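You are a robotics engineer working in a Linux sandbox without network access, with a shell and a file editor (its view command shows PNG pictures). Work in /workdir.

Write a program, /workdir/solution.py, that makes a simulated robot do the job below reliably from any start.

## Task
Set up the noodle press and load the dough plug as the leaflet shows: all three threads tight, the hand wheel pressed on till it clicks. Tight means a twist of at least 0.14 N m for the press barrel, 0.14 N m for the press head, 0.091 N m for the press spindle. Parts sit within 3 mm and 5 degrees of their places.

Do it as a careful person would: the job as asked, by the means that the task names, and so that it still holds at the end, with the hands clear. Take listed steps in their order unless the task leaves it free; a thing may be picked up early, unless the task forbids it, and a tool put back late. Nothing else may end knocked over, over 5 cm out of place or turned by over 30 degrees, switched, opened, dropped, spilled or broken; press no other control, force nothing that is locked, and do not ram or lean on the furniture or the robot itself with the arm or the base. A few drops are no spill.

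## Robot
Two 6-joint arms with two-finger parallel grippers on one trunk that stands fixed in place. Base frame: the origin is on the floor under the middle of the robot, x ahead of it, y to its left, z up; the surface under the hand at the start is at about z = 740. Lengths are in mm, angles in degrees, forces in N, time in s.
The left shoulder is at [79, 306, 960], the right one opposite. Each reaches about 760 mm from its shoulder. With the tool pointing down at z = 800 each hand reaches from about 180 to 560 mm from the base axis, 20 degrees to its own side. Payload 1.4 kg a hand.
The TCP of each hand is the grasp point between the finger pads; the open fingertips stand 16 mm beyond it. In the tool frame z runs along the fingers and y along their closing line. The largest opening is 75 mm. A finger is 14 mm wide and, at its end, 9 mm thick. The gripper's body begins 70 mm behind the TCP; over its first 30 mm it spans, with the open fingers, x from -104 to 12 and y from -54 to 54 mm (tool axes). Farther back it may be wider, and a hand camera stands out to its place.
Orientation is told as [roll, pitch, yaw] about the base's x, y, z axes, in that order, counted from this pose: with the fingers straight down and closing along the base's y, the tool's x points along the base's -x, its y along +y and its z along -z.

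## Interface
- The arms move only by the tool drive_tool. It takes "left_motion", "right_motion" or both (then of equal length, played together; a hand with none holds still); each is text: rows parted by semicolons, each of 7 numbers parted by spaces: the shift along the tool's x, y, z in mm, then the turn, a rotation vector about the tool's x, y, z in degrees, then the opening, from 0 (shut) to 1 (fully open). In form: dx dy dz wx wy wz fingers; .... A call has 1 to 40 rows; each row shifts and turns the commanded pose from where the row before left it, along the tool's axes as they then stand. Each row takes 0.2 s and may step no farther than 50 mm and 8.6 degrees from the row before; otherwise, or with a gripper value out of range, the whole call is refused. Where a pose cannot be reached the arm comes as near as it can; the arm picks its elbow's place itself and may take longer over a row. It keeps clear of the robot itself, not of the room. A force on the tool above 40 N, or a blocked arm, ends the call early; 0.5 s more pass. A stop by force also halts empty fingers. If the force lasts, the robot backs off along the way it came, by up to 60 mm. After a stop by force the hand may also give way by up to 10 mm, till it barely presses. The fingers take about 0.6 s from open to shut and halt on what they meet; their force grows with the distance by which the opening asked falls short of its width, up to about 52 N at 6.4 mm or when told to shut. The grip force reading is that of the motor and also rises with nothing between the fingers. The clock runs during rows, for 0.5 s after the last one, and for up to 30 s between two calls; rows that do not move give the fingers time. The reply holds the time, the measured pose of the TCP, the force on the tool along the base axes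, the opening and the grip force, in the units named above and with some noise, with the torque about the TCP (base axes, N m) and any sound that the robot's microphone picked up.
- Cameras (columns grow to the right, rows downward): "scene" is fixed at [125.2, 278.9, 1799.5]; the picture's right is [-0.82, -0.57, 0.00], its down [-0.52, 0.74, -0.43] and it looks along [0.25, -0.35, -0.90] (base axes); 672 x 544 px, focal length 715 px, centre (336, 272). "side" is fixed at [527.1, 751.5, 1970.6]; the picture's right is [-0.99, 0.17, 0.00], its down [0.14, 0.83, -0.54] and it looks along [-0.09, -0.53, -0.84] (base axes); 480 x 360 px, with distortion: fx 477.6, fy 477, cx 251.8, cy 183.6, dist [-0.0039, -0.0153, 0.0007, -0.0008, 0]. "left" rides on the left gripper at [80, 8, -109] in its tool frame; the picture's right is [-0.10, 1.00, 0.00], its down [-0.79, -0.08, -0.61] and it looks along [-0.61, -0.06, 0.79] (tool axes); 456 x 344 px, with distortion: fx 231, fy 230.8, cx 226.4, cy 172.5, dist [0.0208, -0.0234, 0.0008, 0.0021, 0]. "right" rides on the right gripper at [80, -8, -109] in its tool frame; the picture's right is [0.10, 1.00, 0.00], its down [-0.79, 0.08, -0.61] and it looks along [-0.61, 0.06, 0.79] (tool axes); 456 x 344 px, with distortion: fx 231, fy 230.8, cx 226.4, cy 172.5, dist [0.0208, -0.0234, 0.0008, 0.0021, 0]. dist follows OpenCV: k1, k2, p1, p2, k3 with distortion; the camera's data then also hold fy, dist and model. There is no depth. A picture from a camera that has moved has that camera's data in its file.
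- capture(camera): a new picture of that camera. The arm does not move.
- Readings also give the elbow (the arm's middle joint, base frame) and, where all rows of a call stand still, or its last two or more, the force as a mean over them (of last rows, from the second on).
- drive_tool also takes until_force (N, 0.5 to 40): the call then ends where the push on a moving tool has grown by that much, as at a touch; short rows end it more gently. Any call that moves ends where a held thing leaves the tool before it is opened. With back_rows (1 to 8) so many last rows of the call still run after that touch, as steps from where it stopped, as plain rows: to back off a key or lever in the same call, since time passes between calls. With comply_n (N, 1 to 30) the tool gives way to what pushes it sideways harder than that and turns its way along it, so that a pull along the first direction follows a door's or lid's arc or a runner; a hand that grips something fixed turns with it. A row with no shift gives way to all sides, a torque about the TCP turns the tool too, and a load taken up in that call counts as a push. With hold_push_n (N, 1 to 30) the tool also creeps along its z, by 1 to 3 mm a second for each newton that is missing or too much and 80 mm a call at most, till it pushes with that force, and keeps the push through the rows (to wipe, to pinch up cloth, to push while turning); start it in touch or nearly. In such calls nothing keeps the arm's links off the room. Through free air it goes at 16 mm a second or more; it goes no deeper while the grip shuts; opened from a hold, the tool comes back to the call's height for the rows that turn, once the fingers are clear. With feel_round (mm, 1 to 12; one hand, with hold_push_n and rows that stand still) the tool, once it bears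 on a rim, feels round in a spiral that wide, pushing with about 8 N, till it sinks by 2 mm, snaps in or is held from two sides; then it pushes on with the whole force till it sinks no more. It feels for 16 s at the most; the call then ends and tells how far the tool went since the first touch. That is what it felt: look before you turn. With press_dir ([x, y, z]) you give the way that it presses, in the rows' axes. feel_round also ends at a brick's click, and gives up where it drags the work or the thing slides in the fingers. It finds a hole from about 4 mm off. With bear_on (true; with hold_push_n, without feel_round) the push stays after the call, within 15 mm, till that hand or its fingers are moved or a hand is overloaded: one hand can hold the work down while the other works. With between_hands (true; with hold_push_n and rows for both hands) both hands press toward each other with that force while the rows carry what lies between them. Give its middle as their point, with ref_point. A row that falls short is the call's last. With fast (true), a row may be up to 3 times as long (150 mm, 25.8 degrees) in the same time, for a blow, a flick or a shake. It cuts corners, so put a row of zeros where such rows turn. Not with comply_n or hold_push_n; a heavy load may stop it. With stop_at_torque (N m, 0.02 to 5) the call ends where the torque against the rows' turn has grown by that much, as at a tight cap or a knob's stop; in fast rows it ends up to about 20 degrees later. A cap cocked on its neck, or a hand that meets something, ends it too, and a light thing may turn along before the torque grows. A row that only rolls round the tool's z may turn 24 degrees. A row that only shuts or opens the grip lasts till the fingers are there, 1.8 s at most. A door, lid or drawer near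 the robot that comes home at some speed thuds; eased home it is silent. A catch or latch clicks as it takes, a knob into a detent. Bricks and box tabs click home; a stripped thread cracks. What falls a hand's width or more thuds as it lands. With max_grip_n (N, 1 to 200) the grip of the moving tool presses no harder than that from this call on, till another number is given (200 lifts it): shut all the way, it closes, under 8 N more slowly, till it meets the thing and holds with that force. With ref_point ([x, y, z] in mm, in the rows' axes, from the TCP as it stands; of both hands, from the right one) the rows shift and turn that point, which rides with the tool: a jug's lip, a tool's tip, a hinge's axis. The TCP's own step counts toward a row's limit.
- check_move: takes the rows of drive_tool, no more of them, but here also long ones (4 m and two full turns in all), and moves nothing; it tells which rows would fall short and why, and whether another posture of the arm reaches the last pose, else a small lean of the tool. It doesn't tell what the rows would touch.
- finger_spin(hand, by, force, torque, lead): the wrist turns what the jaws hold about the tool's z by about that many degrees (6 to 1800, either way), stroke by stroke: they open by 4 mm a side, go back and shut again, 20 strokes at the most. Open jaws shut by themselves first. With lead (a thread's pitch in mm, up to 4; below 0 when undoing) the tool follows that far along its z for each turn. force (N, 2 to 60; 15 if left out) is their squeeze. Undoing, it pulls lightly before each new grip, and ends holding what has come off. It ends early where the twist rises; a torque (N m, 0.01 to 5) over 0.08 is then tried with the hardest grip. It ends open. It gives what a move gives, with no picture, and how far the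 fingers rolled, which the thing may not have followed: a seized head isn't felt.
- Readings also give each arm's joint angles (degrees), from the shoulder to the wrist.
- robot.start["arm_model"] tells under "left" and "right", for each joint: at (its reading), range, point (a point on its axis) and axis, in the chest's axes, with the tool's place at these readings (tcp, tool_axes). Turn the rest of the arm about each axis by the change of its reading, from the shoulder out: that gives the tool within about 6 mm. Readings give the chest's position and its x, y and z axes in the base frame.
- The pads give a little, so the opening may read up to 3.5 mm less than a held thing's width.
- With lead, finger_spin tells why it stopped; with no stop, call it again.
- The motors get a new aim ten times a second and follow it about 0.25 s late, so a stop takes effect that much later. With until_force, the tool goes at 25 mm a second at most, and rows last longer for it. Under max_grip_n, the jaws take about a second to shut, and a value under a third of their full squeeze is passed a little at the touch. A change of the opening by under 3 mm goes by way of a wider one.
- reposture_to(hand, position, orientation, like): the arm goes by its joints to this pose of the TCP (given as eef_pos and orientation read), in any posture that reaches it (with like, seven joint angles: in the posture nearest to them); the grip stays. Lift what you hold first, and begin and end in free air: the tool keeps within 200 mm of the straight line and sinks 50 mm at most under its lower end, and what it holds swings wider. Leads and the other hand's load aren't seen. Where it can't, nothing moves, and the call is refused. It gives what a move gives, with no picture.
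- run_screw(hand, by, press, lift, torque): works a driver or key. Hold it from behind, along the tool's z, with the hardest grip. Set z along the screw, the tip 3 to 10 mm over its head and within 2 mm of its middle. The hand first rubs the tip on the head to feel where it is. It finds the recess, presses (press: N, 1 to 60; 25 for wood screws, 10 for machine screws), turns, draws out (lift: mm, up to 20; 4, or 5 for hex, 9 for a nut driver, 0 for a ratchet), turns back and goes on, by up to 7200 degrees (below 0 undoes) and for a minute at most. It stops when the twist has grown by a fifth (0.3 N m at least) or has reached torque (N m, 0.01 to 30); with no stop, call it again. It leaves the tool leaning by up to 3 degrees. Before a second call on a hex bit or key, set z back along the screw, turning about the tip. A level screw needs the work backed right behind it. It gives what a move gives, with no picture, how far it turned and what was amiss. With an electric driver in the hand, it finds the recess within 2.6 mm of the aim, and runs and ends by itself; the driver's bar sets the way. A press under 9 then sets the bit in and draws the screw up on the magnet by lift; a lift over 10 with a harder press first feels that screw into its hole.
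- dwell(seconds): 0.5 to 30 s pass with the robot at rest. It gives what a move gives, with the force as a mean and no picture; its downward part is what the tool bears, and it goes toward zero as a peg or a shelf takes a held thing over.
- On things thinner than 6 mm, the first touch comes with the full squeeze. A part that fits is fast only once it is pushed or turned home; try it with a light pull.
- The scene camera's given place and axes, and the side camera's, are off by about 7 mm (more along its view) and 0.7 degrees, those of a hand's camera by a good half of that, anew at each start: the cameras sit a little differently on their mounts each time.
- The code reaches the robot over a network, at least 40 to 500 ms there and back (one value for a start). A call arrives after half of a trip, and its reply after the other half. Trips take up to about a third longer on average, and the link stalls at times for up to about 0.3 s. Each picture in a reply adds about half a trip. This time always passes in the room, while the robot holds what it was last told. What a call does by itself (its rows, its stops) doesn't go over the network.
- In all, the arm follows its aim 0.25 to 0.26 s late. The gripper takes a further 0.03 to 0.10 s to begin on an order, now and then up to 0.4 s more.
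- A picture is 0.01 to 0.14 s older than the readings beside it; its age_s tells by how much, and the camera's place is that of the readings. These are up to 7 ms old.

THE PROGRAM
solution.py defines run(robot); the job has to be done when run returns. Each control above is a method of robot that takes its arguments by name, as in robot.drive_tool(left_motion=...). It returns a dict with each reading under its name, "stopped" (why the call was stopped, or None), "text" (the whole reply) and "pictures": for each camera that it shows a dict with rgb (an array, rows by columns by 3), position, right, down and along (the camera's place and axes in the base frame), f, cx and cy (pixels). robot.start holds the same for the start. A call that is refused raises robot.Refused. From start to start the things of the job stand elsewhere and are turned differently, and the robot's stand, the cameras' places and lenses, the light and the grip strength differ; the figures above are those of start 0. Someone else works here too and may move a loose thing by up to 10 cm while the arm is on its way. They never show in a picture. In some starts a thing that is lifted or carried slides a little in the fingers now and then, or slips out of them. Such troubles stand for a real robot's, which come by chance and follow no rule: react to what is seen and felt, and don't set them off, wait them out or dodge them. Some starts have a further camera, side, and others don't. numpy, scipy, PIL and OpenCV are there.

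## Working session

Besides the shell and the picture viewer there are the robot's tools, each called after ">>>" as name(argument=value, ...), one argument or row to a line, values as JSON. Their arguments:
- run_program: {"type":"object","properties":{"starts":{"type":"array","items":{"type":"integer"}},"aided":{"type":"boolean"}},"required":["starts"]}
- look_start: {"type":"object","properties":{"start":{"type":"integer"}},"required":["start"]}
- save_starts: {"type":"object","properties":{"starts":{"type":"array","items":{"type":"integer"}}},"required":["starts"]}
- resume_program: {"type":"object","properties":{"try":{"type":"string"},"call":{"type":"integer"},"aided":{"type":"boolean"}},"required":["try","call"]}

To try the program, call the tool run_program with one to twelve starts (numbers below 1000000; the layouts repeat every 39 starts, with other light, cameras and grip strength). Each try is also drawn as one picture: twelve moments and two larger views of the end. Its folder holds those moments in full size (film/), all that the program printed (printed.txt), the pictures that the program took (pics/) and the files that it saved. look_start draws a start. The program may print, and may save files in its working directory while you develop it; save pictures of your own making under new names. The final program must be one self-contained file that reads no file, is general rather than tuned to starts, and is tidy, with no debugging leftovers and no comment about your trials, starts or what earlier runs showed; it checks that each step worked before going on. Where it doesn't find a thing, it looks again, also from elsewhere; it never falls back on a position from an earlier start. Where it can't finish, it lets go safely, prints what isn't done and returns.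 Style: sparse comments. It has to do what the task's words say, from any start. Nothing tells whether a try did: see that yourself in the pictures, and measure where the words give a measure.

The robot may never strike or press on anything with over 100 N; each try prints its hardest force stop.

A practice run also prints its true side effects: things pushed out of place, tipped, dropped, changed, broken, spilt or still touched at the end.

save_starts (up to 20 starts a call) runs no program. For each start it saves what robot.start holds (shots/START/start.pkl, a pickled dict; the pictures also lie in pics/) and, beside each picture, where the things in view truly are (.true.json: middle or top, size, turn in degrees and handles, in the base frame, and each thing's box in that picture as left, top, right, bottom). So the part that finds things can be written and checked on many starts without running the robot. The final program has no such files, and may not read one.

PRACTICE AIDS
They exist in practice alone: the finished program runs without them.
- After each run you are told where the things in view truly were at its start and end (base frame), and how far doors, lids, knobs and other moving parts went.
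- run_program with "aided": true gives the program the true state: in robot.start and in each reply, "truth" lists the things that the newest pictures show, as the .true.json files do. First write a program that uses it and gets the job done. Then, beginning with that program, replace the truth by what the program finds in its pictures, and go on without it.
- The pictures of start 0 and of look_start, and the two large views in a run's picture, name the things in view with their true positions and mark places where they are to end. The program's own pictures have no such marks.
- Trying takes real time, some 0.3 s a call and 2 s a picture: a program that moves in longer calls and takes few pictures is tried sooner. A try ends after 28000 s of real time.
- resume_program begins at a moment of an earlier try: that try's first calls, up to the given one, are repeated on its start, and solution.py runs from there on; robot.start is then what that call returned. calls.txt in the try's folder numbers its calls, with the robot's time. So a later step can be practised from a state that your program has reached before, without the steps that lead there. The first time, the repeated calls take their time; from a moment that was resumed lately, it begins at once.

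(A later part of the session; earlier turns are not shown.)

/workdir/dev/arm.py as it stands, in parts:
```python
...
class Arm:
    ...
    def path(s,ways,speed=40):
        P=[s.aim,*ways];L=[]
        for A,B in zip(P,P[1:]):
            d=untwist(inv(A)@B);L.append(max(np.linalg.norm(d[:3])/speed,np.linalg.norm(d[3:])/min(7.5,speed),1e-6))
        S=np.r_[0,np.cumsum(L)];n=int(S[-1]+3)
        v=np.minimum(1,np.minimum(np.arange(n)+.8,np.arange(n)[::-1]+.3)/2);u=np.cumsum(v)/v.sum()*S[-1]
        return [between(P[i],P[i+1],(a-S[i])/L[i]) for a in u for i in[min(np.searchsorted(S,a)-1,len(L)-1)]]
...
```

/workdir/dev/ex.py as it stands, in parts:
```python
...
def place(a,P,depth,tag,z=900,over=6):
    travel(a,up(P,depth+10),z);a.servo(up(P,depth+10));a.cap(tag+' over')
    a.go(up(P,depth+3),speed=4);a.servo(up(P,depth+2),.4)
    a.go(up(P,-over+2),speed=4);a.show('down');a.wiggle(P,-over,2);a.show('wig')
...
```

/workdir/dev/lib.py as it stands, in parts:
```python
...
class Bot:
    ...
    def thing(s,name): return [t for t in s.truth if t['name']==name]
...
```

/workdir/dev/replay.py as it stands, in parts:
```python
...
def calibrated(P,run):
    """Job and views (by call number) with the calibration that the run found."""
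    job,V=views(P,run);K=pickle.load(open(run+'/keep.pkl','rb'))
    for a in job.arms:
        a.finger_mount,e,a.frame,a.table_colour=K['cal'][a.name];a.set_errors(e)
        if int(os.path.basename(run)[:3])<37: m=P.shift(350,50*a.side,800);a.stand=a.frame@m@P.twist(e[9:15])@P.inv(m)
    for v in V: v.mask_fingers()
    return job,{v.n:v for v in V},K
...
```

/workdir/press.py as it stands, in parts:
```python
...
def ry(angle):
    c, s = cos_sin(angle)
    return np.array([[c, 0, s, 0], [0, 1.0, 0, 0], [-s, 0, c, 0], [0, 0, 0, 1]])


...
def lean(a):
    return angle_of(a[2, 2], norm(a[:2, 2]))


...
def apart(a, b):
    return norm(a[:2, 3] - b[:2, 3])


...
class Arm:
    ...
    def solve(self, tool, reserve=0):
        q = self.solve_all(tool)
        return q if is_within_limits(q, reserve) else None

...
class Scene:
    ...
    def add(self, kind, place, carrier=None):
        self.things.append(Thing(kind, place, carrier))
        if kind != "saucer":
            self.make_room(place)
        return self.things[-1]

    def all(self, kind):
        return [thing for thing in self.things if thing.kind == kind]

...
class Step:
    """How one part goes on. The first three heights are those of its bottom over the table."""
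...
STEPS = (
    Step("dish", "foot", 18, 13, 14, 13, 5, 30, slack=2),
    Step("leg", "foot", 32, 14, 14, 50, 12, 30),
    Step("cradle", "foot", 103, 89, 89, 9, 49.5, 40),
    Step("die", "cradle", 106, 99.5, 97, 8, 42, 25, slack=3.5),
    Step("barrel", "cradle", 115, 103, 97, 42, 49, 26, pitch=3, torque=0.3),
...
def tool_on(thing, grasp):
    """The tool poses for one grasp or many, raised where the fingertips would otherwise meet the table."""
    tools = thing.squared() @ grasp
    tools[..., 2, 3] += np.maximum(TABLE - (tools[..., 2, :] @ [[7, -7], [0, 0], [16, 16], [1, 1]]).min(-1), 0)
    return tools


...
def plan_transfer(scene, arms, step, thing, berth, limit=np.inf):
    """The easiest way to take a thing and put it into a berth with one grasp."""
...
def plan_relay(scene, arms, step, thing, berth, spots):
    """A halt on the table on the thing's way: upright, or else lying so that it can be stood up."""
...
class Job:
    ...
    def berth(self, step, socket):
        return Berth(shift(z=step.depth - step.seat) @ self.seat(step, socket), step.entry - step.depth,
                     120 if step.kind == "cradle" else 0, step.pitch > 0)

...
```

```bash
cd /workdir; cat src/d_arm.py src/e_scene.py
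```

```text
# Arms

JOINT_LOW = np.array([-146, -86, 32, -86, 4, -116])
JOINT_HIGH = np.array([171, 116, 158, 86, 176, 116])
HOME = np.array([0, 30, 95, 55, 90, 0])  # about here the position is read right, whatever the joints' offsets
BIAS_LIMIT = np.array([2.0, 2.5, 2.5, 5, 5, 5])
DITHER = np.array([0.35, 0.7, -0.9, 0.8, 0.7, 0.8])
ERROR_SPREAD = np.array([1, 1, 1, 2, 2, 4, 0.6, 0.6, 0.6, 3, 3, 3, 0.7, 0.7, 0.4, 0.6, 0.6, 0.6, 0.12, 0.12, 0.12])
SAGGING = np.array([[0, 1, 0, 0, 0, 0], [0, 1, 1, 0, 0, 0], [0, 0, 0, 1, 0, 0]])  # the joints that bear each link
STIFFNESS = np.array([80, 80, 80, 10, 10, 10])  # N m per radian
FULL_OPENING = 75.0


def forward(side, q):
    return (shift(60, 300 * side, 960) @ rz(-side * q[0]) @ shift(20) @ ry(q[1]) @ shift(z=264) @ ry(q[2])
            @ shift(-60, 0, 245) @ ry(q[3]) @ shift(z=74.25) @ rx(side * (90 - q[4])) @ rz(-side * q[5])
            @ shift(44, 0, 166.05))


def inverse(side, tools):
    """The joint angles for one tool pose or many; NaN where a pose is out of reach."""
    x, y, z = np.moveaxis(tools[..., :3, :] @ [-44, 0, -166.05, 1] - [60, 300 * side, 960], -1, 0)
    swing = np.arctan2(y, x)
    ahead, across = ((tools[..., 0, axis] + 1j * tools[..., 1, axis]) * np.exp(-1j * swing) for axis in (2, 0))
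    pitch, bend = np.arctan2(ahead.real, tools[..., 2, 2]) % (2 * np.pi), -np.arcsin(np.clip(ahead.imag, -1, 1))
    pitched = (tools[..., 2, 0] + 1j * across.real) * np.exp(-1j * pitch)
    roll = np.arctan2(np.cos(bend) * across.imag + np.sin(bend) * pitched.real, pitched.imag)
    wrist = z + 1j * (np.hypot(x, y) - 20) - 74.25 * np.exp(1j * pitch)
    upper, fore = 264, math.hypot(245, 60)
    cosine = (abs(wrist) ** 2 - upper ** 2 - fore ** 2) / (2 * upper * fore)
    elbow = np.arccos(np.where(abs(cosine) > 1, np.nan, cosine))
    q1, q2 = np.angle(wrist) - np.angle(upper + fore * np.exp(1j * elbow)), elbow + math.atan2(60, 245)
    return np.degrees(np.stack([-side * swing, q1, q2, pitch - q1 - q2, np.pi / 2 - side * bend, -side * roll], -1))


def is_within_limits(q, reserve=0):
    """A nearly straight elbow gives little more reach, so it needs more reserve."""
    return ((q > JOINT_LOW + reserve * np.array([1, 1, 3, 1, 1, 1])) & (q < JOINT_HIGH - reserve)).all(-1)


@functools.cache
def hand_spheres(opening):
    """The gripper and its camera as spheres (x, y, z, radius) in the tool frame."""
    corners = np.array([[8, -66], [8, 16], [-7, 16], [-98, -55], [-40, -40]], float)
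    outline = np.vstack([np.linspace(a, b, count, endpoint=False)
                         for a, b, count in zip(corners, np.roll(corners, -1, 0), (8, 2, 16, 2, 2))])
    spheres = [(x, side * (opening / 2 + y), z, 0) for x, z in outline for y in (0, 13 - z / 4.2) for side in (1, -1)]
    spheres += [(x, y, -84, 14) for x in np.linspace(-88, -2, 6) for y in np.linspace(-40, 40, 5)]
    spheres += [(-44, 0, -130, 38), (-44, 0, -175, 45), (80, 0, -109, 22), (45, 0, -112, 14)]
    return np.array(spheres, float)


def forearm_spheres(side, q):
    """The wrist's motor and the forearm as spheres in the tool frame."""
    wrist = shift(-44, 0, -166.05) @ rz(side * q[5]) @ rx(side * (q[4] - 90))
    forearm = wrist @ shift(z=-74.25) @ ry(-q[3])
    centres = [apply(wrist, [[-62, 0, 0], [-50, 0, -50]]), apply(forearm, [[0, 0, -z] for z in (0, 60, 120, 180)])]
    return np.c_[np.vstack(centres), np.full(6, 42)]


class Link:
    """The robot and its latest readings."""

    def __init__(self, robot):
        self.robot, self.latest, self.heard = robot, robot.start, ""

    def call(self, name, **arguments):
        try:
            reply = getattr(self.robot, name)(**arguments)
        except self.robot.Refused as refusal:
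            raise Trouble(f"the robot refused a move: {refusal}") from refusal
        if "left_eef_pos" in reply:
            self.latest = reply
        self.heard += reply.get("heard") or ""
        return reply


class Arm:
    """One arm with a model of how far its tool truly lies from where the motors read it."""

    def __init__(self, link, name):
        self.link, self.name, self.side = link, name, 1 if name == "left" else -1
        self.base, self.frame = shift(60, 300 * self.side), np.eye(4)
        self.command, self.bias, self.opening = self.reading(), np.zeros(6), self.width()
        picture = link.latest["pictures"].get(name) or link.call("capture", camera=name)["pictures"][name]
        self.given_mount = self.finger_mount = inv(self.reading()) @ camera_pose(picture)
        self.table_colour, self.load, self.hold, self.first_hold = np.ones(3), None, None, None
        self.set_errors(np.zeros(len(ERROR_SPREAD)))
        self.aim = self.joints()

    def read(self, key):
        return np.array(self.link.latest[f"{self.name}_{key}"], float)

    def width(self):
        return float(self.read("grip_width"))

    def reading(self):
        roll, pitch, yaw = self.read("orientation")
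        return shift(*self.read("eef_pos")) @ rz(yaw) @ ry(pitch) @ rx(roll) @ ry(180)

    def joints(self):
        return inverse(self.side, self.reading())

    def set_errors(self, errors):
        """Joint offsets, sag, the offset of the arm's base and that of the camera."""
        self.errors = errors
        middle = shift(350, 50 * self.side, 800)
        drift = (forward(self.side, HOME + errors[:6]) - forward(self.side, HOME))[:3, 3]
        self.stand = self.frame @ middle @ twist(errors[9:15]) @ inv(middle) @ shift(*-drift)
        self.mount = self.finger_mount @ twist(errors[15:])

    def offsets(self, q):
        loads = np.sin(np.radians(np.cumsum(q[..., 1:4], -1) - [0, 14, 0])) - [0.6, 1, 0]
        return self.errors[:6] + (self.errors[6:9] + [0.3, 0.3, 0.4]) * loads @ SAGGING

    def tool(self, q=None):
        """The true pose of the tool at these joint readings, or now."""
        q = self.joints() if q is None else q
        return self.stand @ forward(self.side, q + self.offsets(q))

    def solve_all(self, tools):
        """The joint readings at which the tool truly has these poses."""
        true = inverse(self.side, inv(self.stand) @ tools)
        return true - self.offsets(true - self.offsets(true))

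    def solve(self, tool, reserve=0):
        q = self.solve_all(tool)
        return q if is_within_limits(q, reserve) else None

    def bearing(self, place):
        return angle_of(*(place - self.base)[:2, 3])

    def look(self):
        view = View(self, self.link.call("capture", camera=self.name)["pictures"][self.name])
        if self.load:
            self.load.place = self.tool(view.joints) @ self.hold
        return view

    def fit_mount(self, views):
        """Finds how the camera sits on the hand from the fingers' outline."""
        at, prior = inv(self.given_mount), certainty(3.5, 2.5, 4.5, 0.35, 0.35, 0.35)
        starts = [at @ shift(*offset) for offset in itertools.product((-7, 0, 7), (-5, 0, 5), (-9, 0, 9))]
        at = max((views[0].fit(views[0].fingers, at, prior, (), start, 5) for start in starts), key=Fit.merit).pose
        for view in views:
            fit = view.fit(view.fingers, at, prior, widest=1.3)
            at, prior = fit.pose, prior + fit.information
        self.finger_mount = inv(at)
        self.set_errors(self.errors)
        for view in views:
            view.mask_fingers()

    def calibrate(self, sightings, place):
        """Fits the errors to sightings (view, fit) of the foot. Gives its place and the misfits."""
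        def misfits(x):
            self.set_errors(x[:-3])
            there = place @ shift(*x[-3:-1]) @ rz(x[-1])
            gaps = [inv(view.pose @ fit.pose) @ there for view, fit in sightings]
            return np.array([untwist(gap @ rz(-120 * round(heading(gap) / 120))) for gap in gaps])

        noise = np.diag([0.3, 0.3, 0.3, 0.02, 0.02, 0.02])
        weights = np.array([fit.information @ np.linalg.inv(np.eye(6) + noise @ fit.information)
                            for _, fit in sightings])
        x, prior = np.r_[self.errors, 0, 0, 0], certainty(*ERROR_SPREAD, 50, 50, 50)
        for tolerance in (1000, 200, 50, 12, 12, 12):
            errors = misfits(x)
            slopes = np.stack([(misfits(x + 0.01 * step) - errors) * 100 for step in np.eye(len(x))], 2)
            scores = np.einsum("ni,nij,nj->n", errors, weights, errors)
            weighted = np.einsum("nik,nij,n->nkj", slopes, weights, 1 / (1 + scores / tolerance))
            x = x - np.linalg.solve(prior + (weighted @ slopes).sum(0),
                                    prior @ x + np.einsum("nkj,nj->k", weighted, errors))
        self.set_errors(x[:-3])
        return place @ shift(*x[-3:-1]) @ rz(x[-1]), scores

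    def play(self, rows, opening=None, **options):
        """Sends the arm through rows of joint readings. Gives the reason if it was stopped."""
        self.opening = min(self.opening if opening is None else opening, FULL_OPENING)
        way = [(self.command, self.aim)]
        for q in rows:
            start, goal = way[-1][0], forward(self.side, q + self.bias)
            parts = int(max(norm(untwist(inv(start) @ goal).reshape(2, 3)) / [48, 8.3])) + 1
            way += [(blend(start, goal, (i + 1) / parts), q) for i in range(parts)]
        for first in range(1, len(way), 40):
            command, steps = self.command, []
            for goal, aim in way[first:first + 40]:
                steps.append(np.round(untwist(inv(command) @ goal), 3))
                command = command @ twist(steps[-1])
            text = ";".join(" ".join(f"{v:.3f}" for v in (*step, self.opening / FULL_OPENING)) for step in steps)
            reply = self.link.call("drive_tool", **{f"{self.name}_motion": text}, **options)
            if reply["stopped"] or "out of reach" in reply["text"]:
                self.command, self.aim, self.bias = self.reading(), self.joints(), np.zeros(6)
                if not reply["stopped"]:
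                    self.link.call("reposture_to", hand=self.name, position=self.read("eef_pos").tolist(),
                                   orientation=self.read("orientation").tolist())
                return reply["stopped"] or "fell short"
            self.command, self.aim = command, aim
        return None

    def paced(self, path, pace):
        """Rows along a path of joint readings, about pace mm apart, easing in and out."""
        tools = [forward(self.side, q) for q in path]
        steps = np.array([untwist(inv(a) @ b) for a, b in zip(tools, tools[1:])])
        way = np.r_[0, np.cumsum(np.maximum(norm(steps[:, :3]) / pace, norm(steps[:, 3:]) / 7.5) + 1e-9)]
        rows = np.arange(int(way[-1]) + 3)
        marks = np.cumsum(np.minimum(1, np.minimum(rows + 0.8, rows[::-1] + 0.3) / 2))
        return list(np.stack([np.interp(marks / marks[-1] * way[-1], way, joint) for joint in np.array(path).T], 1))

    def reach(self, tool):
        q = self.solve(tool, -2)
        if q is None:
            raise Trouble("a move is out of reach")
        return q

    def follow(self, rows, opening=None):
        stopped = self.play(rows, opening)
        if stopped:
            raise Trouble(f"the {self.name} arm {stopped}")

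    def glide(self, goal, pace=15, rest=1):
        """Moves the tool along a straight line."""
        start = self.tool(self.aim)
        rows = self.paced([self.reach(blend(start, goal, share)) for share in np.linspace(0, 1, 9)], pace)
        self.follow(rows + rows[-1:] * rest)

    def rise(self, height, pace=15):
        """Goes straight up, as far as the arm reaches."""
        here = self.tool(self.aim)
        goals = (shift(z=up) @ here for up in np.linspace(height, 0, 9))
        self.glide(next((goal for goal in goals if self.solve(goal, -1) is not None), here), pace, 2)

    def back_off(self, distance):
        self.glide(self.tool(self.aim) @ shift(z=-distance), 12, 2)

    def push(self, force):
        """How much farther the soft joints have to be sent for the tool to press down with this force."""
        height = self.tool(self.aim)[2, 3]
        levers = np.array([height - self.tool(self.aim + 0.01 * step)[2, 3] for step in np.eye(6)]) * 100
        return force * levers * np.degrees(1) ** 2 / 1000 / STIFFNESS

    def feel_round(self, tool, radius, force):
        """Circles with the tool while it sinks to a pose and presses down."""
        drop, push, rows = (tool - self.tool(self.aim))[2, 3], self.push(force), []
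        for i, share in enumerate(np.linspace(0, 1, int(9 + 3 * radius))[1:]):
            x, y = np.interp(share, [0, 0.25, 0.7, 0.9], [0.3, radius, radius, 0]) * np.array(cos_sin(65 * i))
            rows.append(self.reach(shift(x, y, -drop * max(1 - 1.3 * share, 0)) @ tool) + push)
        self.follow(rows)
        self.aim = self.aim - push

    def lower(self, depth):
        """Goes straight down till something is touched."""
        rows = [self.solve(shift(z=-drop) @ self.tool(self.aim)) for drop in np.arange(0, depth, 4)]
        self.play(list(itertools.takewhile(lambda q: q is not None, rows)), until_force=8)

    def settle(self, tolerance):
        """Shakes the joints free of their friction."""
        self.follow([self.aim + share * DITHER for share in (1, -1, 0.8, -0.65, 0.5, -0.35, 0.2, -0.1, 0, 0)])
        self.trim(tolerance)

    def trim(self, tolerance):
        """Corrects the command, within bounds, till the tool rests where it was sent."""
        for gain in (0.8, 0.6, 0.6, 0.5):
            if norm((self.tool() - self.tool(self.aim))[:3, 3] * [1, 1, 0.4]) < tolerance:
                break
            change = np.clip(self.bias + gain * (self.aim - self.joints()), -BIAS_LIMIT, BIAS_LIMIT) - self.bias
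            self.bias = self.bias + change
            self.follow([self.aim - share * change for share in (0.75, 0.5, 0.25, 0, 0)])

    def open(self, opening):
        self.load = None
        self.play([self.aim], opening)

    def shut(self, force):
        self.play([self.aim], 0, max_grip_n=force)
        self.play([self.aim] * 2)


# The scene

TRAVEL_MARGINS = (22, 15, 9, 5)
SELF_MARGIN = 7.0  # the robot keeps its gripper this far from its platform, going by the readings
LEAFLET_HALF_WIDTH, LEAFLET_HEIGHT, LEAFLET_LEAN = 210.0, 265.0, 36.0
ROBOT_POSTS = np.array([[60, 300, 62, 800, 1000], [60, -300, 62, 800, 1000], [0, 0, 80, 800, 1600]], float)
PARKED_POSTS = np.array([[280, 415, 105, 980, 1400], [140, 345, 60, 1000, 1400]], float)


def to_platform(points, front=161):
    return (abs(points - [0, 0, 825]) - [front, 450, 32]).max(-1)


class Thing:
    def __init__(self, kind, place, carrier=None):
        self.kind, self.shape, self.place, self.carrier = kind, SHAPES[kind], place, carrier
        self.guesses, self.failed_grasps, self.setbacks = [], [], 0
        self.seated, self.screwed_in = kind == "foot", 0.0

    @property
    def fitted(self):
        return self.seated and self.root().kind == "foot"

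    @property
    def fallen(self):
        return lean(self.place) > 12

    @property
    def is_raised(self):
        return apply(self.place, self.shape.hull)[:, 2].min() > TABLE + 3

    def root(self):
        return self.carrier.root() if self.carrier else self

    def squared(self):
        """Its place without the slight lean, or the turn about its own axis, that a picture may suggest."""
        if not self.fallen:
            return upright(self.place)
        if self.shape.period:
            return self.place
        return shift(*self.place[:3, 3]) @ rz(angle_of(*self.place[:2, 2])) @ ry(lean(self.place))

    def posts(self):
        """Upright cylinders (x, y, radius, bottom, top) that contain it."""
        x, y, r, low, high = self.shape.posts.T
        if not self.fallen:
            bottoms = apply(self.place, np.c_[x, y, low])
            return np.c_[bottoms[:, :2], r, bottoms[:, 2], bottoms[:, 2] + high - low]
        return np.vstack([np.c_[centres[:, :2], r, centres[:, 2] - r, centres[:, 2] + r]
                          for z in np.linspace(low, high, 5) for centres in [apply(self.place, np.c_[x, y, z])]])


class Scene:
    """What is known to stand on the table. Till that is charted, all of its first 110 mm count as taken."""

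    def __init__(self):
        self.things, self.leaflet, self.platform_front, self.charted = [], shift(480, 0, TABLE), 170.0, False
        self.low_walls, self.high_walls = np.array([-np.inf, -545.0]), np.array([700.0, 545.0])

    def make_room(self, place):
        """There may be a wall a hand's width beyond any part."""
        self.low_walls = np.minimum(self.low_walls, place[:2, 3] - 92)
        self.high_walls = np.maximum(self.high_walls, place[:2, 3] + 92)

    def add(self, kind, place, carrier=None):
        self.things.append(Thing(kind, place, carrier))
        if kind != "saucer":
            self.make_room(place)
        return self.things[-1]

    def all(self, kind):
        return [thing for thing in self.things if thing.kind == kind]

    def move(self, thing, place):
        """Notes a thing's new place, and that of what it carries."""
        for rider in self.things:
            if rider.carrier is thing:
                self.move(rider, upright(place) @ inv(upright(thing.place)) @ rider.place)
        thing.place = place
        self.make_room(place)

    def posts(self, skip=None):
        return np.vstack([np.zeros((0, 5))] + [thing.posts() for thing in self.things if thing is not skip])

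    def is_taken(self, place, radius, own=None):
        posts = np.vstack([np.zeros((0, 5))] + [thing.posts() for thing in self.things if thing.root() is not own
                                                and thing is not own])
        return (norm(posts[:, :2] - place[:2, 3]) < posts[:, 2] + radius).any()

    def is_open(self, points):
        """Which of the points lie clear of the leaflet, whose pictures look like the parts."""
        u, v, _ = np.moveaxis(apply(inv(self.leaflet), points), -1, 0)
        return (u < -4) | (abs(v) > LEAFLET_HALF_WIDTH)

    def is_in_sight(self, cameras, spot):
        """For each of the cameras' poses, whether the platform leaves the view of the spot free."""
        return to_platform(np.linspace(cameras[..., :3, 3], spot[:3, 3], 30), self.platform_front).min(0) > 3

    def ledges(self, near, radius):
        """Closely spaced points around a place on which a fallen thing may lie."""
        steps = np.arange(-radius, radius, 3.0)
        points = np.stack(np.meshgrid(steps, steps), -1).reshape(-1, 2)
        points = points[norm(points) < radius] + near[:2, 3]
        heights = np.full(len(points), TABLE)
        for x, y, r, low, high in self.posts():
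            if low < TABLE + 40:
                heights = np.maximum(heights, np.round(high) * (norm(points - [x, y]) < r - 2))
        points = np.c_[points, heights]
        return points[(heights < TABLE + 29) & self.is_open(points)]

    def gauge(self, arm, opening, skip=None, loaded=False, floor=TABLE - 5):
        """A function of the joints that tells how far the arm stays from everything."""
        rigid, gripper = hand_spheres(opening), hand_spheres(opening)[:-2]
        if loaded:
            rigid = np.vstack([rigid, np.pad(apply(arm.hold, arm.load.shape.hull), ((0, 0), (0, 1)))])
        px, py, radii, low, high = np.vstack([ROBOT_POSTS, PARKED_POSTS * [1, -arm.side, 1, 1, 1], self.posts(skip)]).T
        floor, half_width = (floor, LEAFLET_HALF_WIDTH) if self.charted else (TABLE + 95, np.inf)
        to_leaflet, (c, s) = inv(self.leaflet), cos_sin(LEAFLET_LEAN)

        def gap(q):
            spheres = np.vstack([rigid, forearm_spheres(arm.side, q)])
            centres = apply(arm.tool(q), spheres[:, :3])
            x, y, z = np.hsplit(centres, 3)
            radial, axial = np.hypot(x - px, y - py) - radii, np.maximum(low - z, z - high)
            to_posts = np.where((radial > 0) & (axial > 0), np.hypot(radial, axial), np.maximum(radial, axial))
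            to_posts[len(rigid):, :len(ROBOT_POSTS)] = np.inf
            u, v, w = apply(to_leaflet, centres).T
            to_board = np.max([w * s - u * c, abs(v) - half_width, w - LEAFLET_HEIGHT], 0)
            to_walls = np.minimum(centres[:, :2] - self.low_walls, self.high_walls - centres[:, :2]).min(1)
            nearest = np.min([to_posts.min(1), to_board, to_platform(centres, self.platform_front), to_walls,
                              centres[:, 2] - floor], 0)
            as_read = to_platform(apply(forward(arm.side, q), gripper[:, :3])) - gripper[:, 3] - SELF_MARGIN
            return min((nearest - spheres[:, 3]).min(), as_read.min())

        return gap

    def travel(self, arm, goal, opening=None):
        """Takes the arm round all obstacles. A load goes straight up first, and more slowly."""
        gap = self.gauge(arm, max(arm.opening, opening or 0), arm.load, bool(arm.load), TABLE + 15)
        if arm.load:
            here, least = arm.tool(arm.aim), min(gap(arm.aim) - 1.5, 10)
            needed, height = ((arm.tool(goal) - here) @ arm.hold)[2, 3], 0
            while height < needed - 10:
                q = arm.solve(shift(z=height + 10) @ here, 2)
                if q is None or gap(q) < least:
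                    break
                height += 10
            if height:
                arm.rise(height, 11)
        stops = route(arm, arm.aim, goal, gap)
        arm.bias = np.zeros(6)
        arm.follow([row for a, b in zip(stops, stops[1:])
                    for row in arm.paced(np.linspace(a, b, 9), 25 if arm.load else 40)] + [goal] * 3, opening)

    def park(self, arm):
        goal = arm.reach(arm.base @ rz(28 * arm.side) @ shift(215, 0, 1000) @ hand(0))
        if norm(goal - arm.aim) > 12:
            self.travel(arm, goal)


def route(arm, start, goal, gap):
    """Joint readings from start to goal, between which the arm can move straight in its joints."""
    ends = [(arm.tool(q)[:3, 3], gap(q) - 1.5) for q in (start, goal)]
    detours = [q + [0, -back, fold, back - fold + pitch, 0, 0] for q in (start, (start + goal) / 2, goal)
               for back in (0, 7, 15, 25, 40, 55) for fold in (-40, -22, -10, 0, 12, 28) for pitch in (0, -25)]
    detours += [arm.solve_all(shift(z=up) @ arm.tool(q) @ shift(z=-back)) for q in (start, goal)
                for up, back in itertools.product((0, 30, 70, 120, 180), (0, 40))]
    random = np.random.default_rng(0)
    for margin in TRAVEL_MARGINS:
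        def is_clear(q):
            here = arm.tool(q)[:3, 3]
            return gap(q) > min(margin, *(room + margin * norm(here - end) / 150 for end, room in ends))

        nodes = [start, goal] + [q for q in detours if is_within_limits(q) and is_clear(q)]
        path = shortest_path(np.array(nodes), is_clear)
        if path is not None:
            return path
        detours += [q + random.normal(0, 20, 6) for q in (start, goal) for _ in range(40)]
    raise Trouble("there is no free way")


def shortest_path(nodes, is_clear):
    """From the first node to the second. An edge is checked only once a path would use it."""
    lengths = norm((nodes[:, None] - nodes) * [7, 7, 6, 4, 3, 2])
    costs, checked = lengths + 60, set()
    for _ in range(1500):
        before = dijkstra(costs, indices=1, return_predecessors=True)[1]
        if before[0] < 0:
            break
        path = [0]
        while path[-1] != 1:
            path.append(before[path[-1]])
        for a, b in (edge for edge in zip(path, path[1:]) if edge not in checked):
            shares = sorted(np.linspace(0, 1, int(lengths[a, b] / 14) + 3)[1:-1], key=lambda share: abs(share - 0.5))
            if not all(is_clear(nodes[a] + share * (nodes[b] - nodes[a])) for share in shares):
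                costs[a, b] = costs[b, a] = 0
                break
            checked.add((a, b))
        else:
            return nodes[path]
    return None
```

```bash
cd /workdir; cat src/f_finding.py
```

```text
# Finding things

# The heights of each thing's clearest outlines, and its colour inside the first of them: brightness,
# red and yellow as log ratios to the table's. The surest come first.
LOOKS = {
    "foot": ((13, 32), (-0.45, 0.5, 0.02)), "rack": ((26,), (-0.13, 0.25, 0.3)), "head": ((24,), (-0.4, 0.26, 0.95)),
    "piston": ((11,), (-0.45, -0.47, -0.35)), "die": ((17,), (-0.35, 0.25, 0.9)), "cradle": ((8,), (0.25, 0, 0)),
    "dish": ((26,), (0.38, 0, 0)), "saucer": ((13,), (0.23, -0.12, -0.08)), "barrel": ((77,), (-0.15, 0, 0)),
    "wheel": ((24,), (-0.65, 0, 0)), "plug": ((38,), (0.35, 0.04, 0.04)), "spindle": ((43,), (0.1, 0, 0)),
}
# The tilts, besides upright, at which a part can come to rest when it has fallen.
RESTS = {"leg": (90, 74, 106), "die": (90,), "barrel": (94, 180), "plug": (90,), "piston": (90, 124),
         "head": (90, 151, 180), "spindle": (90, 74), "wheel": (90, 38, 180)}
TABLE_AREA = (130, -760), (880, 560)
FOOT_AREA = (100, -500), (750, 400)
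SWEEP = ((-15, 245, 960, (12,)), (0, 290, 960, (20, -18, -52)), (20, 440, 930, (-50, -28, -5, 18)))
STANDING = certainty(4, 4, 1, 0.5, 0.5, 5)
LYING = certainty(4, 4, 1.5, 2, 2, 6)
GOOD_FIT, FAIR_FIT = 0.72, 0.6
LEG_FLOOR, SAUCER_FLOOR = 6.0, 5.0


def tones(colours):
    return colours.mean(2), colours[..., 0] - colours[..., 1], colours[..., 1] - colours[..., 2]


def propose(chart, kind, count, area=True):
    """The likeliest upright places of a thing in the chart, with their scores."""
    (heights, colour), shape = LOOKS[kind], SHAPES[kind]
    _, colours, weight = chart.layer(heights[0])
    shown = np.float32(weight > 0.005)
    strange = shown * np.minimum(sum(((np.clip(tone, -0.75, most) - usual) / spread) ** 2 for tone, usual, spread, most
                                     in zip(tones(colours), colour, (0.45, 0.14, 0.22), (1, 0.5, 2))), 4)
    yaws, scores = np.arange(0, shape.period or 1, 250 / shape.radius), []
    for yaw in yaws:
        points, tangents = apply(rz(yaw), shape.points), apply(rz(yaw), shape.tangents)
        levels, across = [abs(points[:, 2] - height) <= 2 for height in heights], tangents[:, 0] - 1j * tangents[:, 1]
        edges = np.mean([chart.gather(chart.layer(height)[0], points[level, :2], -across[level] ** 2 / level.sum())
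                         for height, level in zip(heights, levels)], 0)
        rim = points[levels[0], :2] - 4 * unit(points[levels[0], :2])
        share = chart.gather(shown, rim, 1 / len(rim))
        scores.append(np.where(area & (share > 0.2), edges - 0.2 * chart.gather(strange, rim, 1 / len(rim)), -1))
    scores = np.array(scores)
    return [(shift(*chart.grid[cell], TABLE) @ rz(yaws[scores.argmax(0)[cell]]), scores.max(0)[cell])
            for cell in chart.peaks(scores.max(0), count, 20)]


def find_leaflet(chart, beyond_x):
    """The middle of the leaflet's lower edge: a step from dark to bright, of the board's length."""
    bright = chart.layer(0)[1].mean(2)
    step = np.clip(np.c_[bright[:, 3:], bright[:, -3:]] - bright - 0.1, 0, 0.25)
    y = np.arange(-250, 251, 2)
    weights = np.where(abs(y) < LEAFLET_HALF_WIDTH, 1, -2)
    scores = {yaw: chart.gather(step, np.outer(y, rz(yaw)[:2, 1]), weights) * (chart.grid[..., 0] > beyond_x)
              for yaw in range(-12, 13)}
    yaw = max(scores, key=lambda yaw: scores[yaw].max())
    return shift(*chart.grid[chart.peaks(scores[yaw], 1, 0)[0]], TABLE) @ rz(yaw) @ shift(-3)


def find_platform(views):
    """How far out the robot's platform reaches: its lower edge is dark against the table."""
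    chart = Chart([view for view in views if view.pose[0, 3] > 180], (120, -440), (205, 440))
    _, colours, weight = chart.layer(55)
    return chart.grid[0, np.gradient(colours.mean(2), axis=1)[(weight > 0.005).all(1)].sum(0).argmax(), 0] - 1


def at_rest(shape, place):
    """How surely a shape that rests on something is at this place."""
    if lean(place) < 12:
        return STANDING
    return hinged(LYING, shift(*-apply(place, [0, 0, shape.height / 2])) @ place)


def red_disc(chart, least=0.6, area=True):
    """Roughly where the foot is, by its colour alone, if at least this share of it shows."""
    _, colours, weight = chart.layer(14)
    red = np.float32(tones(colours)[1] > 0.35)

    def mean(values, radii):
        points = np.vstack([circle(r, r) for r in radii])
        return chart.gather(values, points, 1 / len(points))

    share = mean(red, range(10, 85, 8))
    score = share - mean(red, (90, 98, 106)) - 0.2 * mean((weight > 0.005) - red, (74, 82))
    score[~(area & (share > least))] = -9
    return shift(*chart.grid[score > score.max() - 0.01].mean(0), TABLE) if score.max() > -9 else None


def sight_foot(view):
    place = red_disc(Chart([view], *FOOT_AREA))
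    if place is None:
        return None
    best = max((view.fit(SHAPES["foot"], inv(view.pose) @ place @ rz(yaw), certainty(15, 15, 15, 4, 4, 30), widest=7)
                for yaw in range(0, 120, 15)), key=Fit.merit)
    return best if best.merit() > GOOD_FIT else None


class Eyes:
    """Calibrates the arms, charts the table and keeps track of the things on it."""

    def __init__(self, scene, arms):
        self.scene, self.arms, self.bare_spots = scene, arms, []
        self.views, self.layout = [], []  # the first pictures, and the shapes and places found in them

    def take(self, arm):
        for other in self.arms:
            if other is not arm:
                self.scene.park(other)

    def look_from(self, arm, q):
        self.take(arm)
        self.scene.travel(arm, q, None if arm.load else FULL_OPENING)
        return arm.look()

    def sweep_stops(self, arm, offset=0):
        stops = [arm.solve(arm.base @ rz((bearing - offset) * arm.side) @ shift(radius, 0, height) @ hand(0, tilt))
                 for tilt, radius, height, bearings in SWEEP for bearing in bearings]
        gap = self.scene.gauge(arm, FULL_OPENING)
        return [q for q in stops if q is not None and gap(q) > 15]

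    def sweep(self, arm, offset=0):
        return [self.look_from(arm, q) for q in self.sweep_stops(arm, offset)]

    def viewpoints(self, arm, spot, count):
        """Postures, as near and as unlike as may be, in which the hand camera sees the spot."""
        gap, found = self.scene.gauge(arm, FULL_OPENING, arm.load, bool(arm.load), TABLE + 15), []
        c, s = cos_sin(10 if arm.load else 22)
        for distance in range(300 if arm.load else 230, 640, 35):
            for yaw, tilt in itertools.product(sorted(range(-90, 91, 15), key=abs), (0, 12, -10, 24, 36)):
                q = arm.solve(shift(*spot[:3, 3]) @ hand(arm.bearing(spot) + yaw, tilt)
                              @ shift(s * distance - 80, 0, 109 - c * distance), 3)
                if q is not None and gap(q) > 20 and self.scene.is_in_sight(arm.tool(q) @ arm.mount, spot):
                    found.append(q)
            if len(found) > 4 * count:
                break
        chosen = found[:1]
        while len(chosen) < min(count, len(found)):
            chosen.append(max(found, key=lambda q: norm((q - chosen) * [2, 2, 2, 1, 1, 1]).min()))
        return chosen

    def views_of(self, arm, spot, count):
        """Pictures of a spot from several sides, each taken only when it is asked for."""
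        for q in self.viewpoints(arm, spot, count):
            yield self.look_from(arm, q)

    def calibrate(self, arm, foot):
        """Learns an arm's errors from pictures of the foot, and gives the foot's place."""
        for attempt in range(3):
            views = self.sweep(arm, 8 * attempt)
            if not attempt:
                arm.fit_mount(views)
            spot = red_disc(Chart(views, *FOOT_AREA)) if foot is None or attempt == 1 else foot
            if spot is None:
                continue
            views += [self.look_from(arm, q) for q in sorted(self.viewpoints(arm, spot, 9), key=lambda q: q[5])]
            sightings = [(view, fit) for view in views for fit in [sight_foot(view)] if fit]
            if len(sightings) < 6:
                continue
            place, misfits = arm.calibrate(sightings, on_table(sightings[-1][0].pose @ sightings[-1][1].pose))
            if (misfits < 60).sum() >= max(6, 0.65 * len(misfits)):
                self.views += views
                return place
            arm.set_errors(0 * arm.errors)
        raise Trouble(f"the {arm.name} hand camera could not be calibrated on the foot")

    def prepare(self):
        """The foot also ties the two arms' frames together, so it must not have been moved in between."""
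        first, second = self.arms
        foot = self.calibrate(first, None)
        place = self.calibrate(second, foot)
        if apart(place, foot) > 12:
            foot = next((on_table(view.pose @ fit.pose) for view in self.views_of(first, place, 4)
                         for fit in [sight_foot(view)] if fit), place)
        second.frame = foot @ inv(place @ rz(120 * round(heading(inv(place) @ foot) / 120)))
        second.set_errors(second.errors)
        for arm in self.arms:
            own = [view for view in self.views if view.arm is arm]
            _, colours, weight = Chart(own, (320, 150 * arm.side - 300), (520, 150 * arm.side + 300)).layer(0)
            arm.table_colour = np.exp(np.median(colours[weight > 0.01], 0) / 2)
        self.scene.platform_front = find_platform(self.views)
        self.note("foot", foot)
        self.chart_table()

    def note(self, kind, place, carrier=None):
        thing = self.scene.add(kind, place, carrier)
        self.layout.append((thing.shape, place))
        if kind == "rack":
            legs = [self.confirm("leg", place @ shift(*hole, LEG_FLOOR)) for hole in RACK_HOLES]
            for leg, _ in sorted(legs, key=lambda leg: -leg[1])[:3]:
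                self.note("leg", leg, thing)

    def confirm(self, kind, place):
        """Fits a thing in the three first pictures that show its place best. Gives the place and the merit."""
        def setting(view):
            back = inv(view.pose)
            return back @ place, [(other, back @ there) for other, there in self.layout if 15 < apart(there, place) < 110]

        shape, prior = SHAPES[kind], certainty(3, 3, 1.5, 0.7, 0.7, 4)
        views = sorted(self.views, key=lambda view: -len(view.outline(shape, *setting(view))[0])
                       / norm((view.pose - place)[:3, 3]) ** 2)[:3]
        fits = [view.fit(shape, at, prior, others) for view in views for at, others in [setting(view)]]
        found = [view.pose @ fit.pose for view, fit in zip(views, fits)]
        middle = np.median([seen[:2, 3] for seen in found], 0)
        merits = sorted(fit.merit() * (norm(seen[:2, 3] - middle) < 6) for fit, seen in zip(fits, found))
        return shift(*middle, place[2, 3]) @ rz(heading(found[0])), merits[1]

    def identify(self, chart, kind, leniency):
        """Adds the thing to the scene if the chart shows it. Otherwise gives the places that came nearest."""
        saucers, options = self.scene.all("saucer"), []
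        for place, score in propose(chart, kind, 8):
            if kind == "plug" and saucers and apart(place, saucers[0].place) < 25:
                place = shift(z=SAUCER_FLOOR) @ place
            elif self.scene.is_taken(place, 2):
                continue
            if len(options) < 3 and self.scene.is_open(place[:3, 3]):
                options.append((*self.confirm(kind, place), score))
        good = [(2 * merit + score, place) for place, merit, score in options
                if min(merit + min(score, 0.5) / 5 - 0.81, (score - 0.2) / 2) > -leniency]
        if good:
            self.note(kind, max(good, key=lambda option: option[0])[1])
        return [] if good else [option[0] for option in options[:2]]

    def chart_table(self):
        for attempt in range(4):
            chart = Chart(self.views, *TABLE_AREA)
            self.scene.leaflet = find_leaflet(chart, self.scene.all("foot")[0].place[0, 3] + 85)
            doubts = {kind: self.identify(chart, kind, 0.025 * attempt) for kind in LOOKS if not self.scene.all(kind)}
            missing = [kind for kind in doubts if kind != "saucer" and not self.scene.all(kind)]
            if not missing or attempt == 3:
                break
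            for arm in self.arms:
                spots = [spot for kind in missing for spot in doubts[kind] if spot[1, 3] * arm.side > 0]
                self.views += [view for spot in spots for view in self.views_of(arm, spot, 2)]
                if attempt:
                    self.views += self.sweep(arm, 7 * attempt)
        self.scene.charted = True
        self.find_bare_spots(chart)

    def find_bare_spots(self, chart):
        """Spots (x, y, room) amid the things where the table is plain, or will be once a thing is taken."""
        edges, colours, weight = chart.layer(0)
        plain = np.all([abs(tone) < limit for tone, limit in zip(tones(colours), (0.3, 0.07, 0.07))], 0)
        room = cv2.distanceTransform(np.uint8(plain & (abs(edges) < 0.4) & (weight > 0.02)), cv2.DIST_L2, 5)
        places = np.float32([thing.place[:2, 3] for thing in self.scene.things])
        spots = np.dstack([chart.grid, room * chart.CELL])[::12, ::12].reshape(-1, 3)
        self.bare_spots = [(x, y, np.inf) for x, y in places] + [
            (x, y, room) for x, y, room in spots if cv2.pointPolygonTest(cv2.convexHull(places), (x, y), True) > -40]

    def fit(self, view, thing, place, prior=None, start=None, widest=3):
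        back, moved = inv(view.pose), place @ inv(thing.place)
        others = [(other.shape, back @ there) for other in self.scene.things if other is not thing
                  for there in [moved @ other.place if other.root() is thing else other.place]
                  if apart(there, place) < 200]
        return view.fit(thing.shape, back @ place, at_rest(thing.shape, place) if prior is None else prior, others,
                        None if start is None else back @ start, widest)

    def whereabouts(self, view, thing):
        """Places that a loose thing may have been pushed to, as far as the picture tells."""
        if thing.fallen or thing.kind not in LOOKS:
            return self.suspects(view, thing, thing.place @ shift(z=thing.shape.height / 2), 50)[:1]
        chart, period = Chart([view], thing.place[:2, 3] - 220, thing.place[:2, 3] + 220), thing.shape.period or 1
        area = norm(chart.grid - thing.place[:2, 3]) < 125
        if thing.kind == "foot":
            spot = red_disc(chart, 0.12, area)
            return [] if spot is None else [spot @ rz(heading(thing.place) + yaw) for yaw in range(-45, 46, 15)]
        return [place @ rz(period * round(heading(inv(place) @ thing.place) / period))
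                for place, score in propose(chart, thing.kind, 4, area)
                if score > 0.08 and self.scene.is_open(place[:3, 3]) and not self.scene.is_taken(place, 0, thing)]

    def track(self, view, thing):
        """Whether the picture shows a thing at its place or, if it is loose, nearby. Notes the place."""
        fit = self.fit(view, thing, thing.place)
        if fit.merit() < GOOD_FIT + 0.06 and not thing.carrier:
            fits = [self.fit(view, thing, place, widest=7 if thing.kind == "foot" else 4)
                    for place in self.whereabouts(view, thing)]
            fit = max([fit] + [other for other in fits if other.merit() > GOOD_FIT + 0.03 and other.merit()
                               > fit.merit() + 0.08 * (apart(view.pose @ other.pose, thing.place) > 15)], key=Fit.merit)
        seen = view.pose @ fit.pose
        if fit.merit() < (FAIR_FIT if apart(seen, thing.place) < 3 else GOOD_FIT):
            return False
        if apart(seen, thing.place) > 5 or abs(heading(inv(thing.place) @ seen)) > 8:
            self.scene.move(thing, seen)
        thing.place = seen
        return True

    def follow(self, view, thing):
        """Tracks a thing that may have been moved together with what carries it."""
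        root = thing.root()
        return self.track(view, thing) or root is not thing and self.track(view, root) and self.track(view, thing)

    def look_for(self, arm, thing):
        """Whether a thing is seen about its place from somewhere else."""
        return any(self.follow(view, thing) for view in self.views_of(arm, thing.place, 4))

    def suspects(self, view, thing, near, radius, overlooked=False):
        """Poses around a place, upright or fallen, at which the picture may show the thing. The best come first."""
        def is_plausible(place):
            """What the first pictures show as well, away from the parts, is some other thing."""
            if lean(place) < 12 and (overlooked or any(apart(place, there) < 20 for _, there in self.layout)):
                return True
            return self.confirm(thing.kind, place)[1] < FAIR_FIT

        spots = self.scene.ledges(near, radius)
        places = [place for tilt in (0, *RESTS.get(thing.kind, ())) for place in view.scan(thing.shape, tilt, spots)]
        fits = [self.fit(view, thing, place) for place in places + [thing.place] + thing.guesses]
        places = [view.pose @ fit.pose for fit in sorted(fits, key=Fit.merit)[::-1] if fit.merit() > FAIR_FIT + 0.05]
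        return [place for place in places if self.scene.is_open(place[:3, 3]) and is_plausible(place)]

    def examine(self, thing, place):
        """The pose near a place on which two further pictures agree, if there is one."""
        middle = place @ shift(z=thing.shape.height / 2)
        for arm in sorted(self.arms, key=lambda arm: apart(arm.base, place)):
            views = list(self.views_of(arm, middle, 2))
            options = [[self.fit(view, thing, option) for view in views]
                       for option in [place] + [other for view in views
                                                for other in self.suspects(view, thing, middle, 24)[:5]]]
            best = max(options, key=lambda fits: sum(fit.merit() for fit in fits))
            if len(views) == 2:
                merits = [fit.merit() for fit in best]
                return views[0].pose @ best[0].pose if min(merits) > FAIR_FIT and np.mean(merits) > GOOD_FIT else None
        return None

    def search(self, thing, elsewhere=False):
        """Whether a lost thing is found, near its last place or anywhere on the table. Notes the place."""
        arms, examined = sorted(self.arms, key=lambda arm: apart(arm.base, thing.place)), [thing.place] * 2 * elsewhere
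        overlooked = elsewhere and not thing.guesses
        self.scene.things.remove(thing)
        self.scene.charted = False
        try:
            stops = [(arm, q) for arm in arms for q in self.viewpoints(arm, thing.place, 2)]
            stops += [(arm, q) for offset in (0, 14) for arm in arms for q in self.sweep_stops(arm, offset)]
            for arm, q in stops:
                view = self.look_from(arm, q)
                for place in self.suspects(view, thing, view.pose @ shift(z=260), 330, overlooked)[:2]:
                    if sum(apart(place, other) < 20 for other in examined) < 2:
                        examined.append(place)
                        found = self.examine(thing, place)
                        if found is not None:
                            if apart(found, thing.place) > 5:
                                thing.carrier, thing.screwed_in = None, 0.0
                            self.scene.move(thing, found)
                            return True
            return False
        finally:
            self.scene.things.append(thing)
            self.scene.charted = True

    def watch(self, view, near):
        """Checks on the loose things around a place."""
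        for thing in self.scene.things:
            if not thing.carrier and thing is not view.arm.load and 10 < apart(thing.place, near) < 220:
                at = inv(view.pose) @ thing.place
                if len(view.outline(thing.shape, at)[0]) > 0.3 * len(thing.shape.points):
                    before = thing.place
                    if self.track(view, thing) and apart(thing.place, before) < 5:
                        thing.place = before
```

```bash
cd /workdir; cat dev/ed.py; cat > tmp/d25b.py <<'EOF'
import sys,time;sys.path[:0]=['/workdir','/workdir/dev','/workdir/tmp']
import press as P,numpy as np
from replay import *
np.set_printoptions(suppress=True,precision=1,linewidth=200)
job,V,K=calibrated(P,'runs/037_start25')
n,things=K['scenes'][-1];print(n)
sc=job.scene
for k,p,c in things: sc.add(k,p)
for t,(k,p,c) in zip(sc.things,things):
    if c is not None and c is not False: t.carrier=sc.things[c]
sc.leaflet=K['leaflet'];sc.charted=True;sc.platform_front=161;job.eyes.bare_spots=K['spots']
step=P.STEPS[-2];thing=sc.all('spindle')[0];print(thing.place[:3,3],sc.leaflet[:3,3], [P.apart(a.base,thing.place) for a in job.arms])
b=job.berth(step,0)
STUB=P.Step("spindle","head",200,199,187,45.5,9,20)
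for tilts in (P.TILTS,P.TILTS+(66,),P.TILTS+(66,72)):
  P.TILTS=tilts
  for s in (step,STUB):
    t=time.time()
    p=P.plan_transfer(sc,job.arms,s,thing,b);h=P.plan_relay(sc,job.arms,s,thing,b,job.eyes.bare_spots)
    print(tilts[-1],s.width,p.cost,None if h is None else h.place[:3,3],time.time()-t)
    if h:
        p=P.plan_transfer(sc,job.arms,s,thing,h);print('  ',p.cost,P.lean(p.grasp@P.ry(180)),p.arm.solve(P.tool_on(thing,p.grasp)))
EOF
python tmp/d25b.py
```

```text
def sub(p,a,b,n=1):
    s=open(p).read();assert s.count(a)==n,(p,a,s.count(a));open(p,'w').write(s.replace(a,b))
def between(p,a,z,b):
    s=open(p).read();i=s.index(a);j=s.index(z,i) if z else len(s);open(p,'w').write(s[:i]+b+s[j:])
541
[750.3 142.6 740.9] [ 639.5 -235.4  740. ] [np.float64(819.9899828508359), np.float64(708.0089934345594)]
60 26 inf None 0.0647423267364502
60 9 inf None 0.05563759803771973
66 26 inf None 0.13338947296142578
66 9 26.34916462630875 [387.2 -23.3 740. ] 0.4359102249145508
   23.79502938558304 66.00000000000001 [12.6 80.8 37.5 -0.3 88.  -3.3]
72 26 inf None 0.1173257827758789
72 9 26.34916462630875 [387.2 -23.3 740. ] 0.36977052688598633
   23.79502938558304 66.00000000000001 [12.6 80.8 37.5 -0.3 88.  -3.3]
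```

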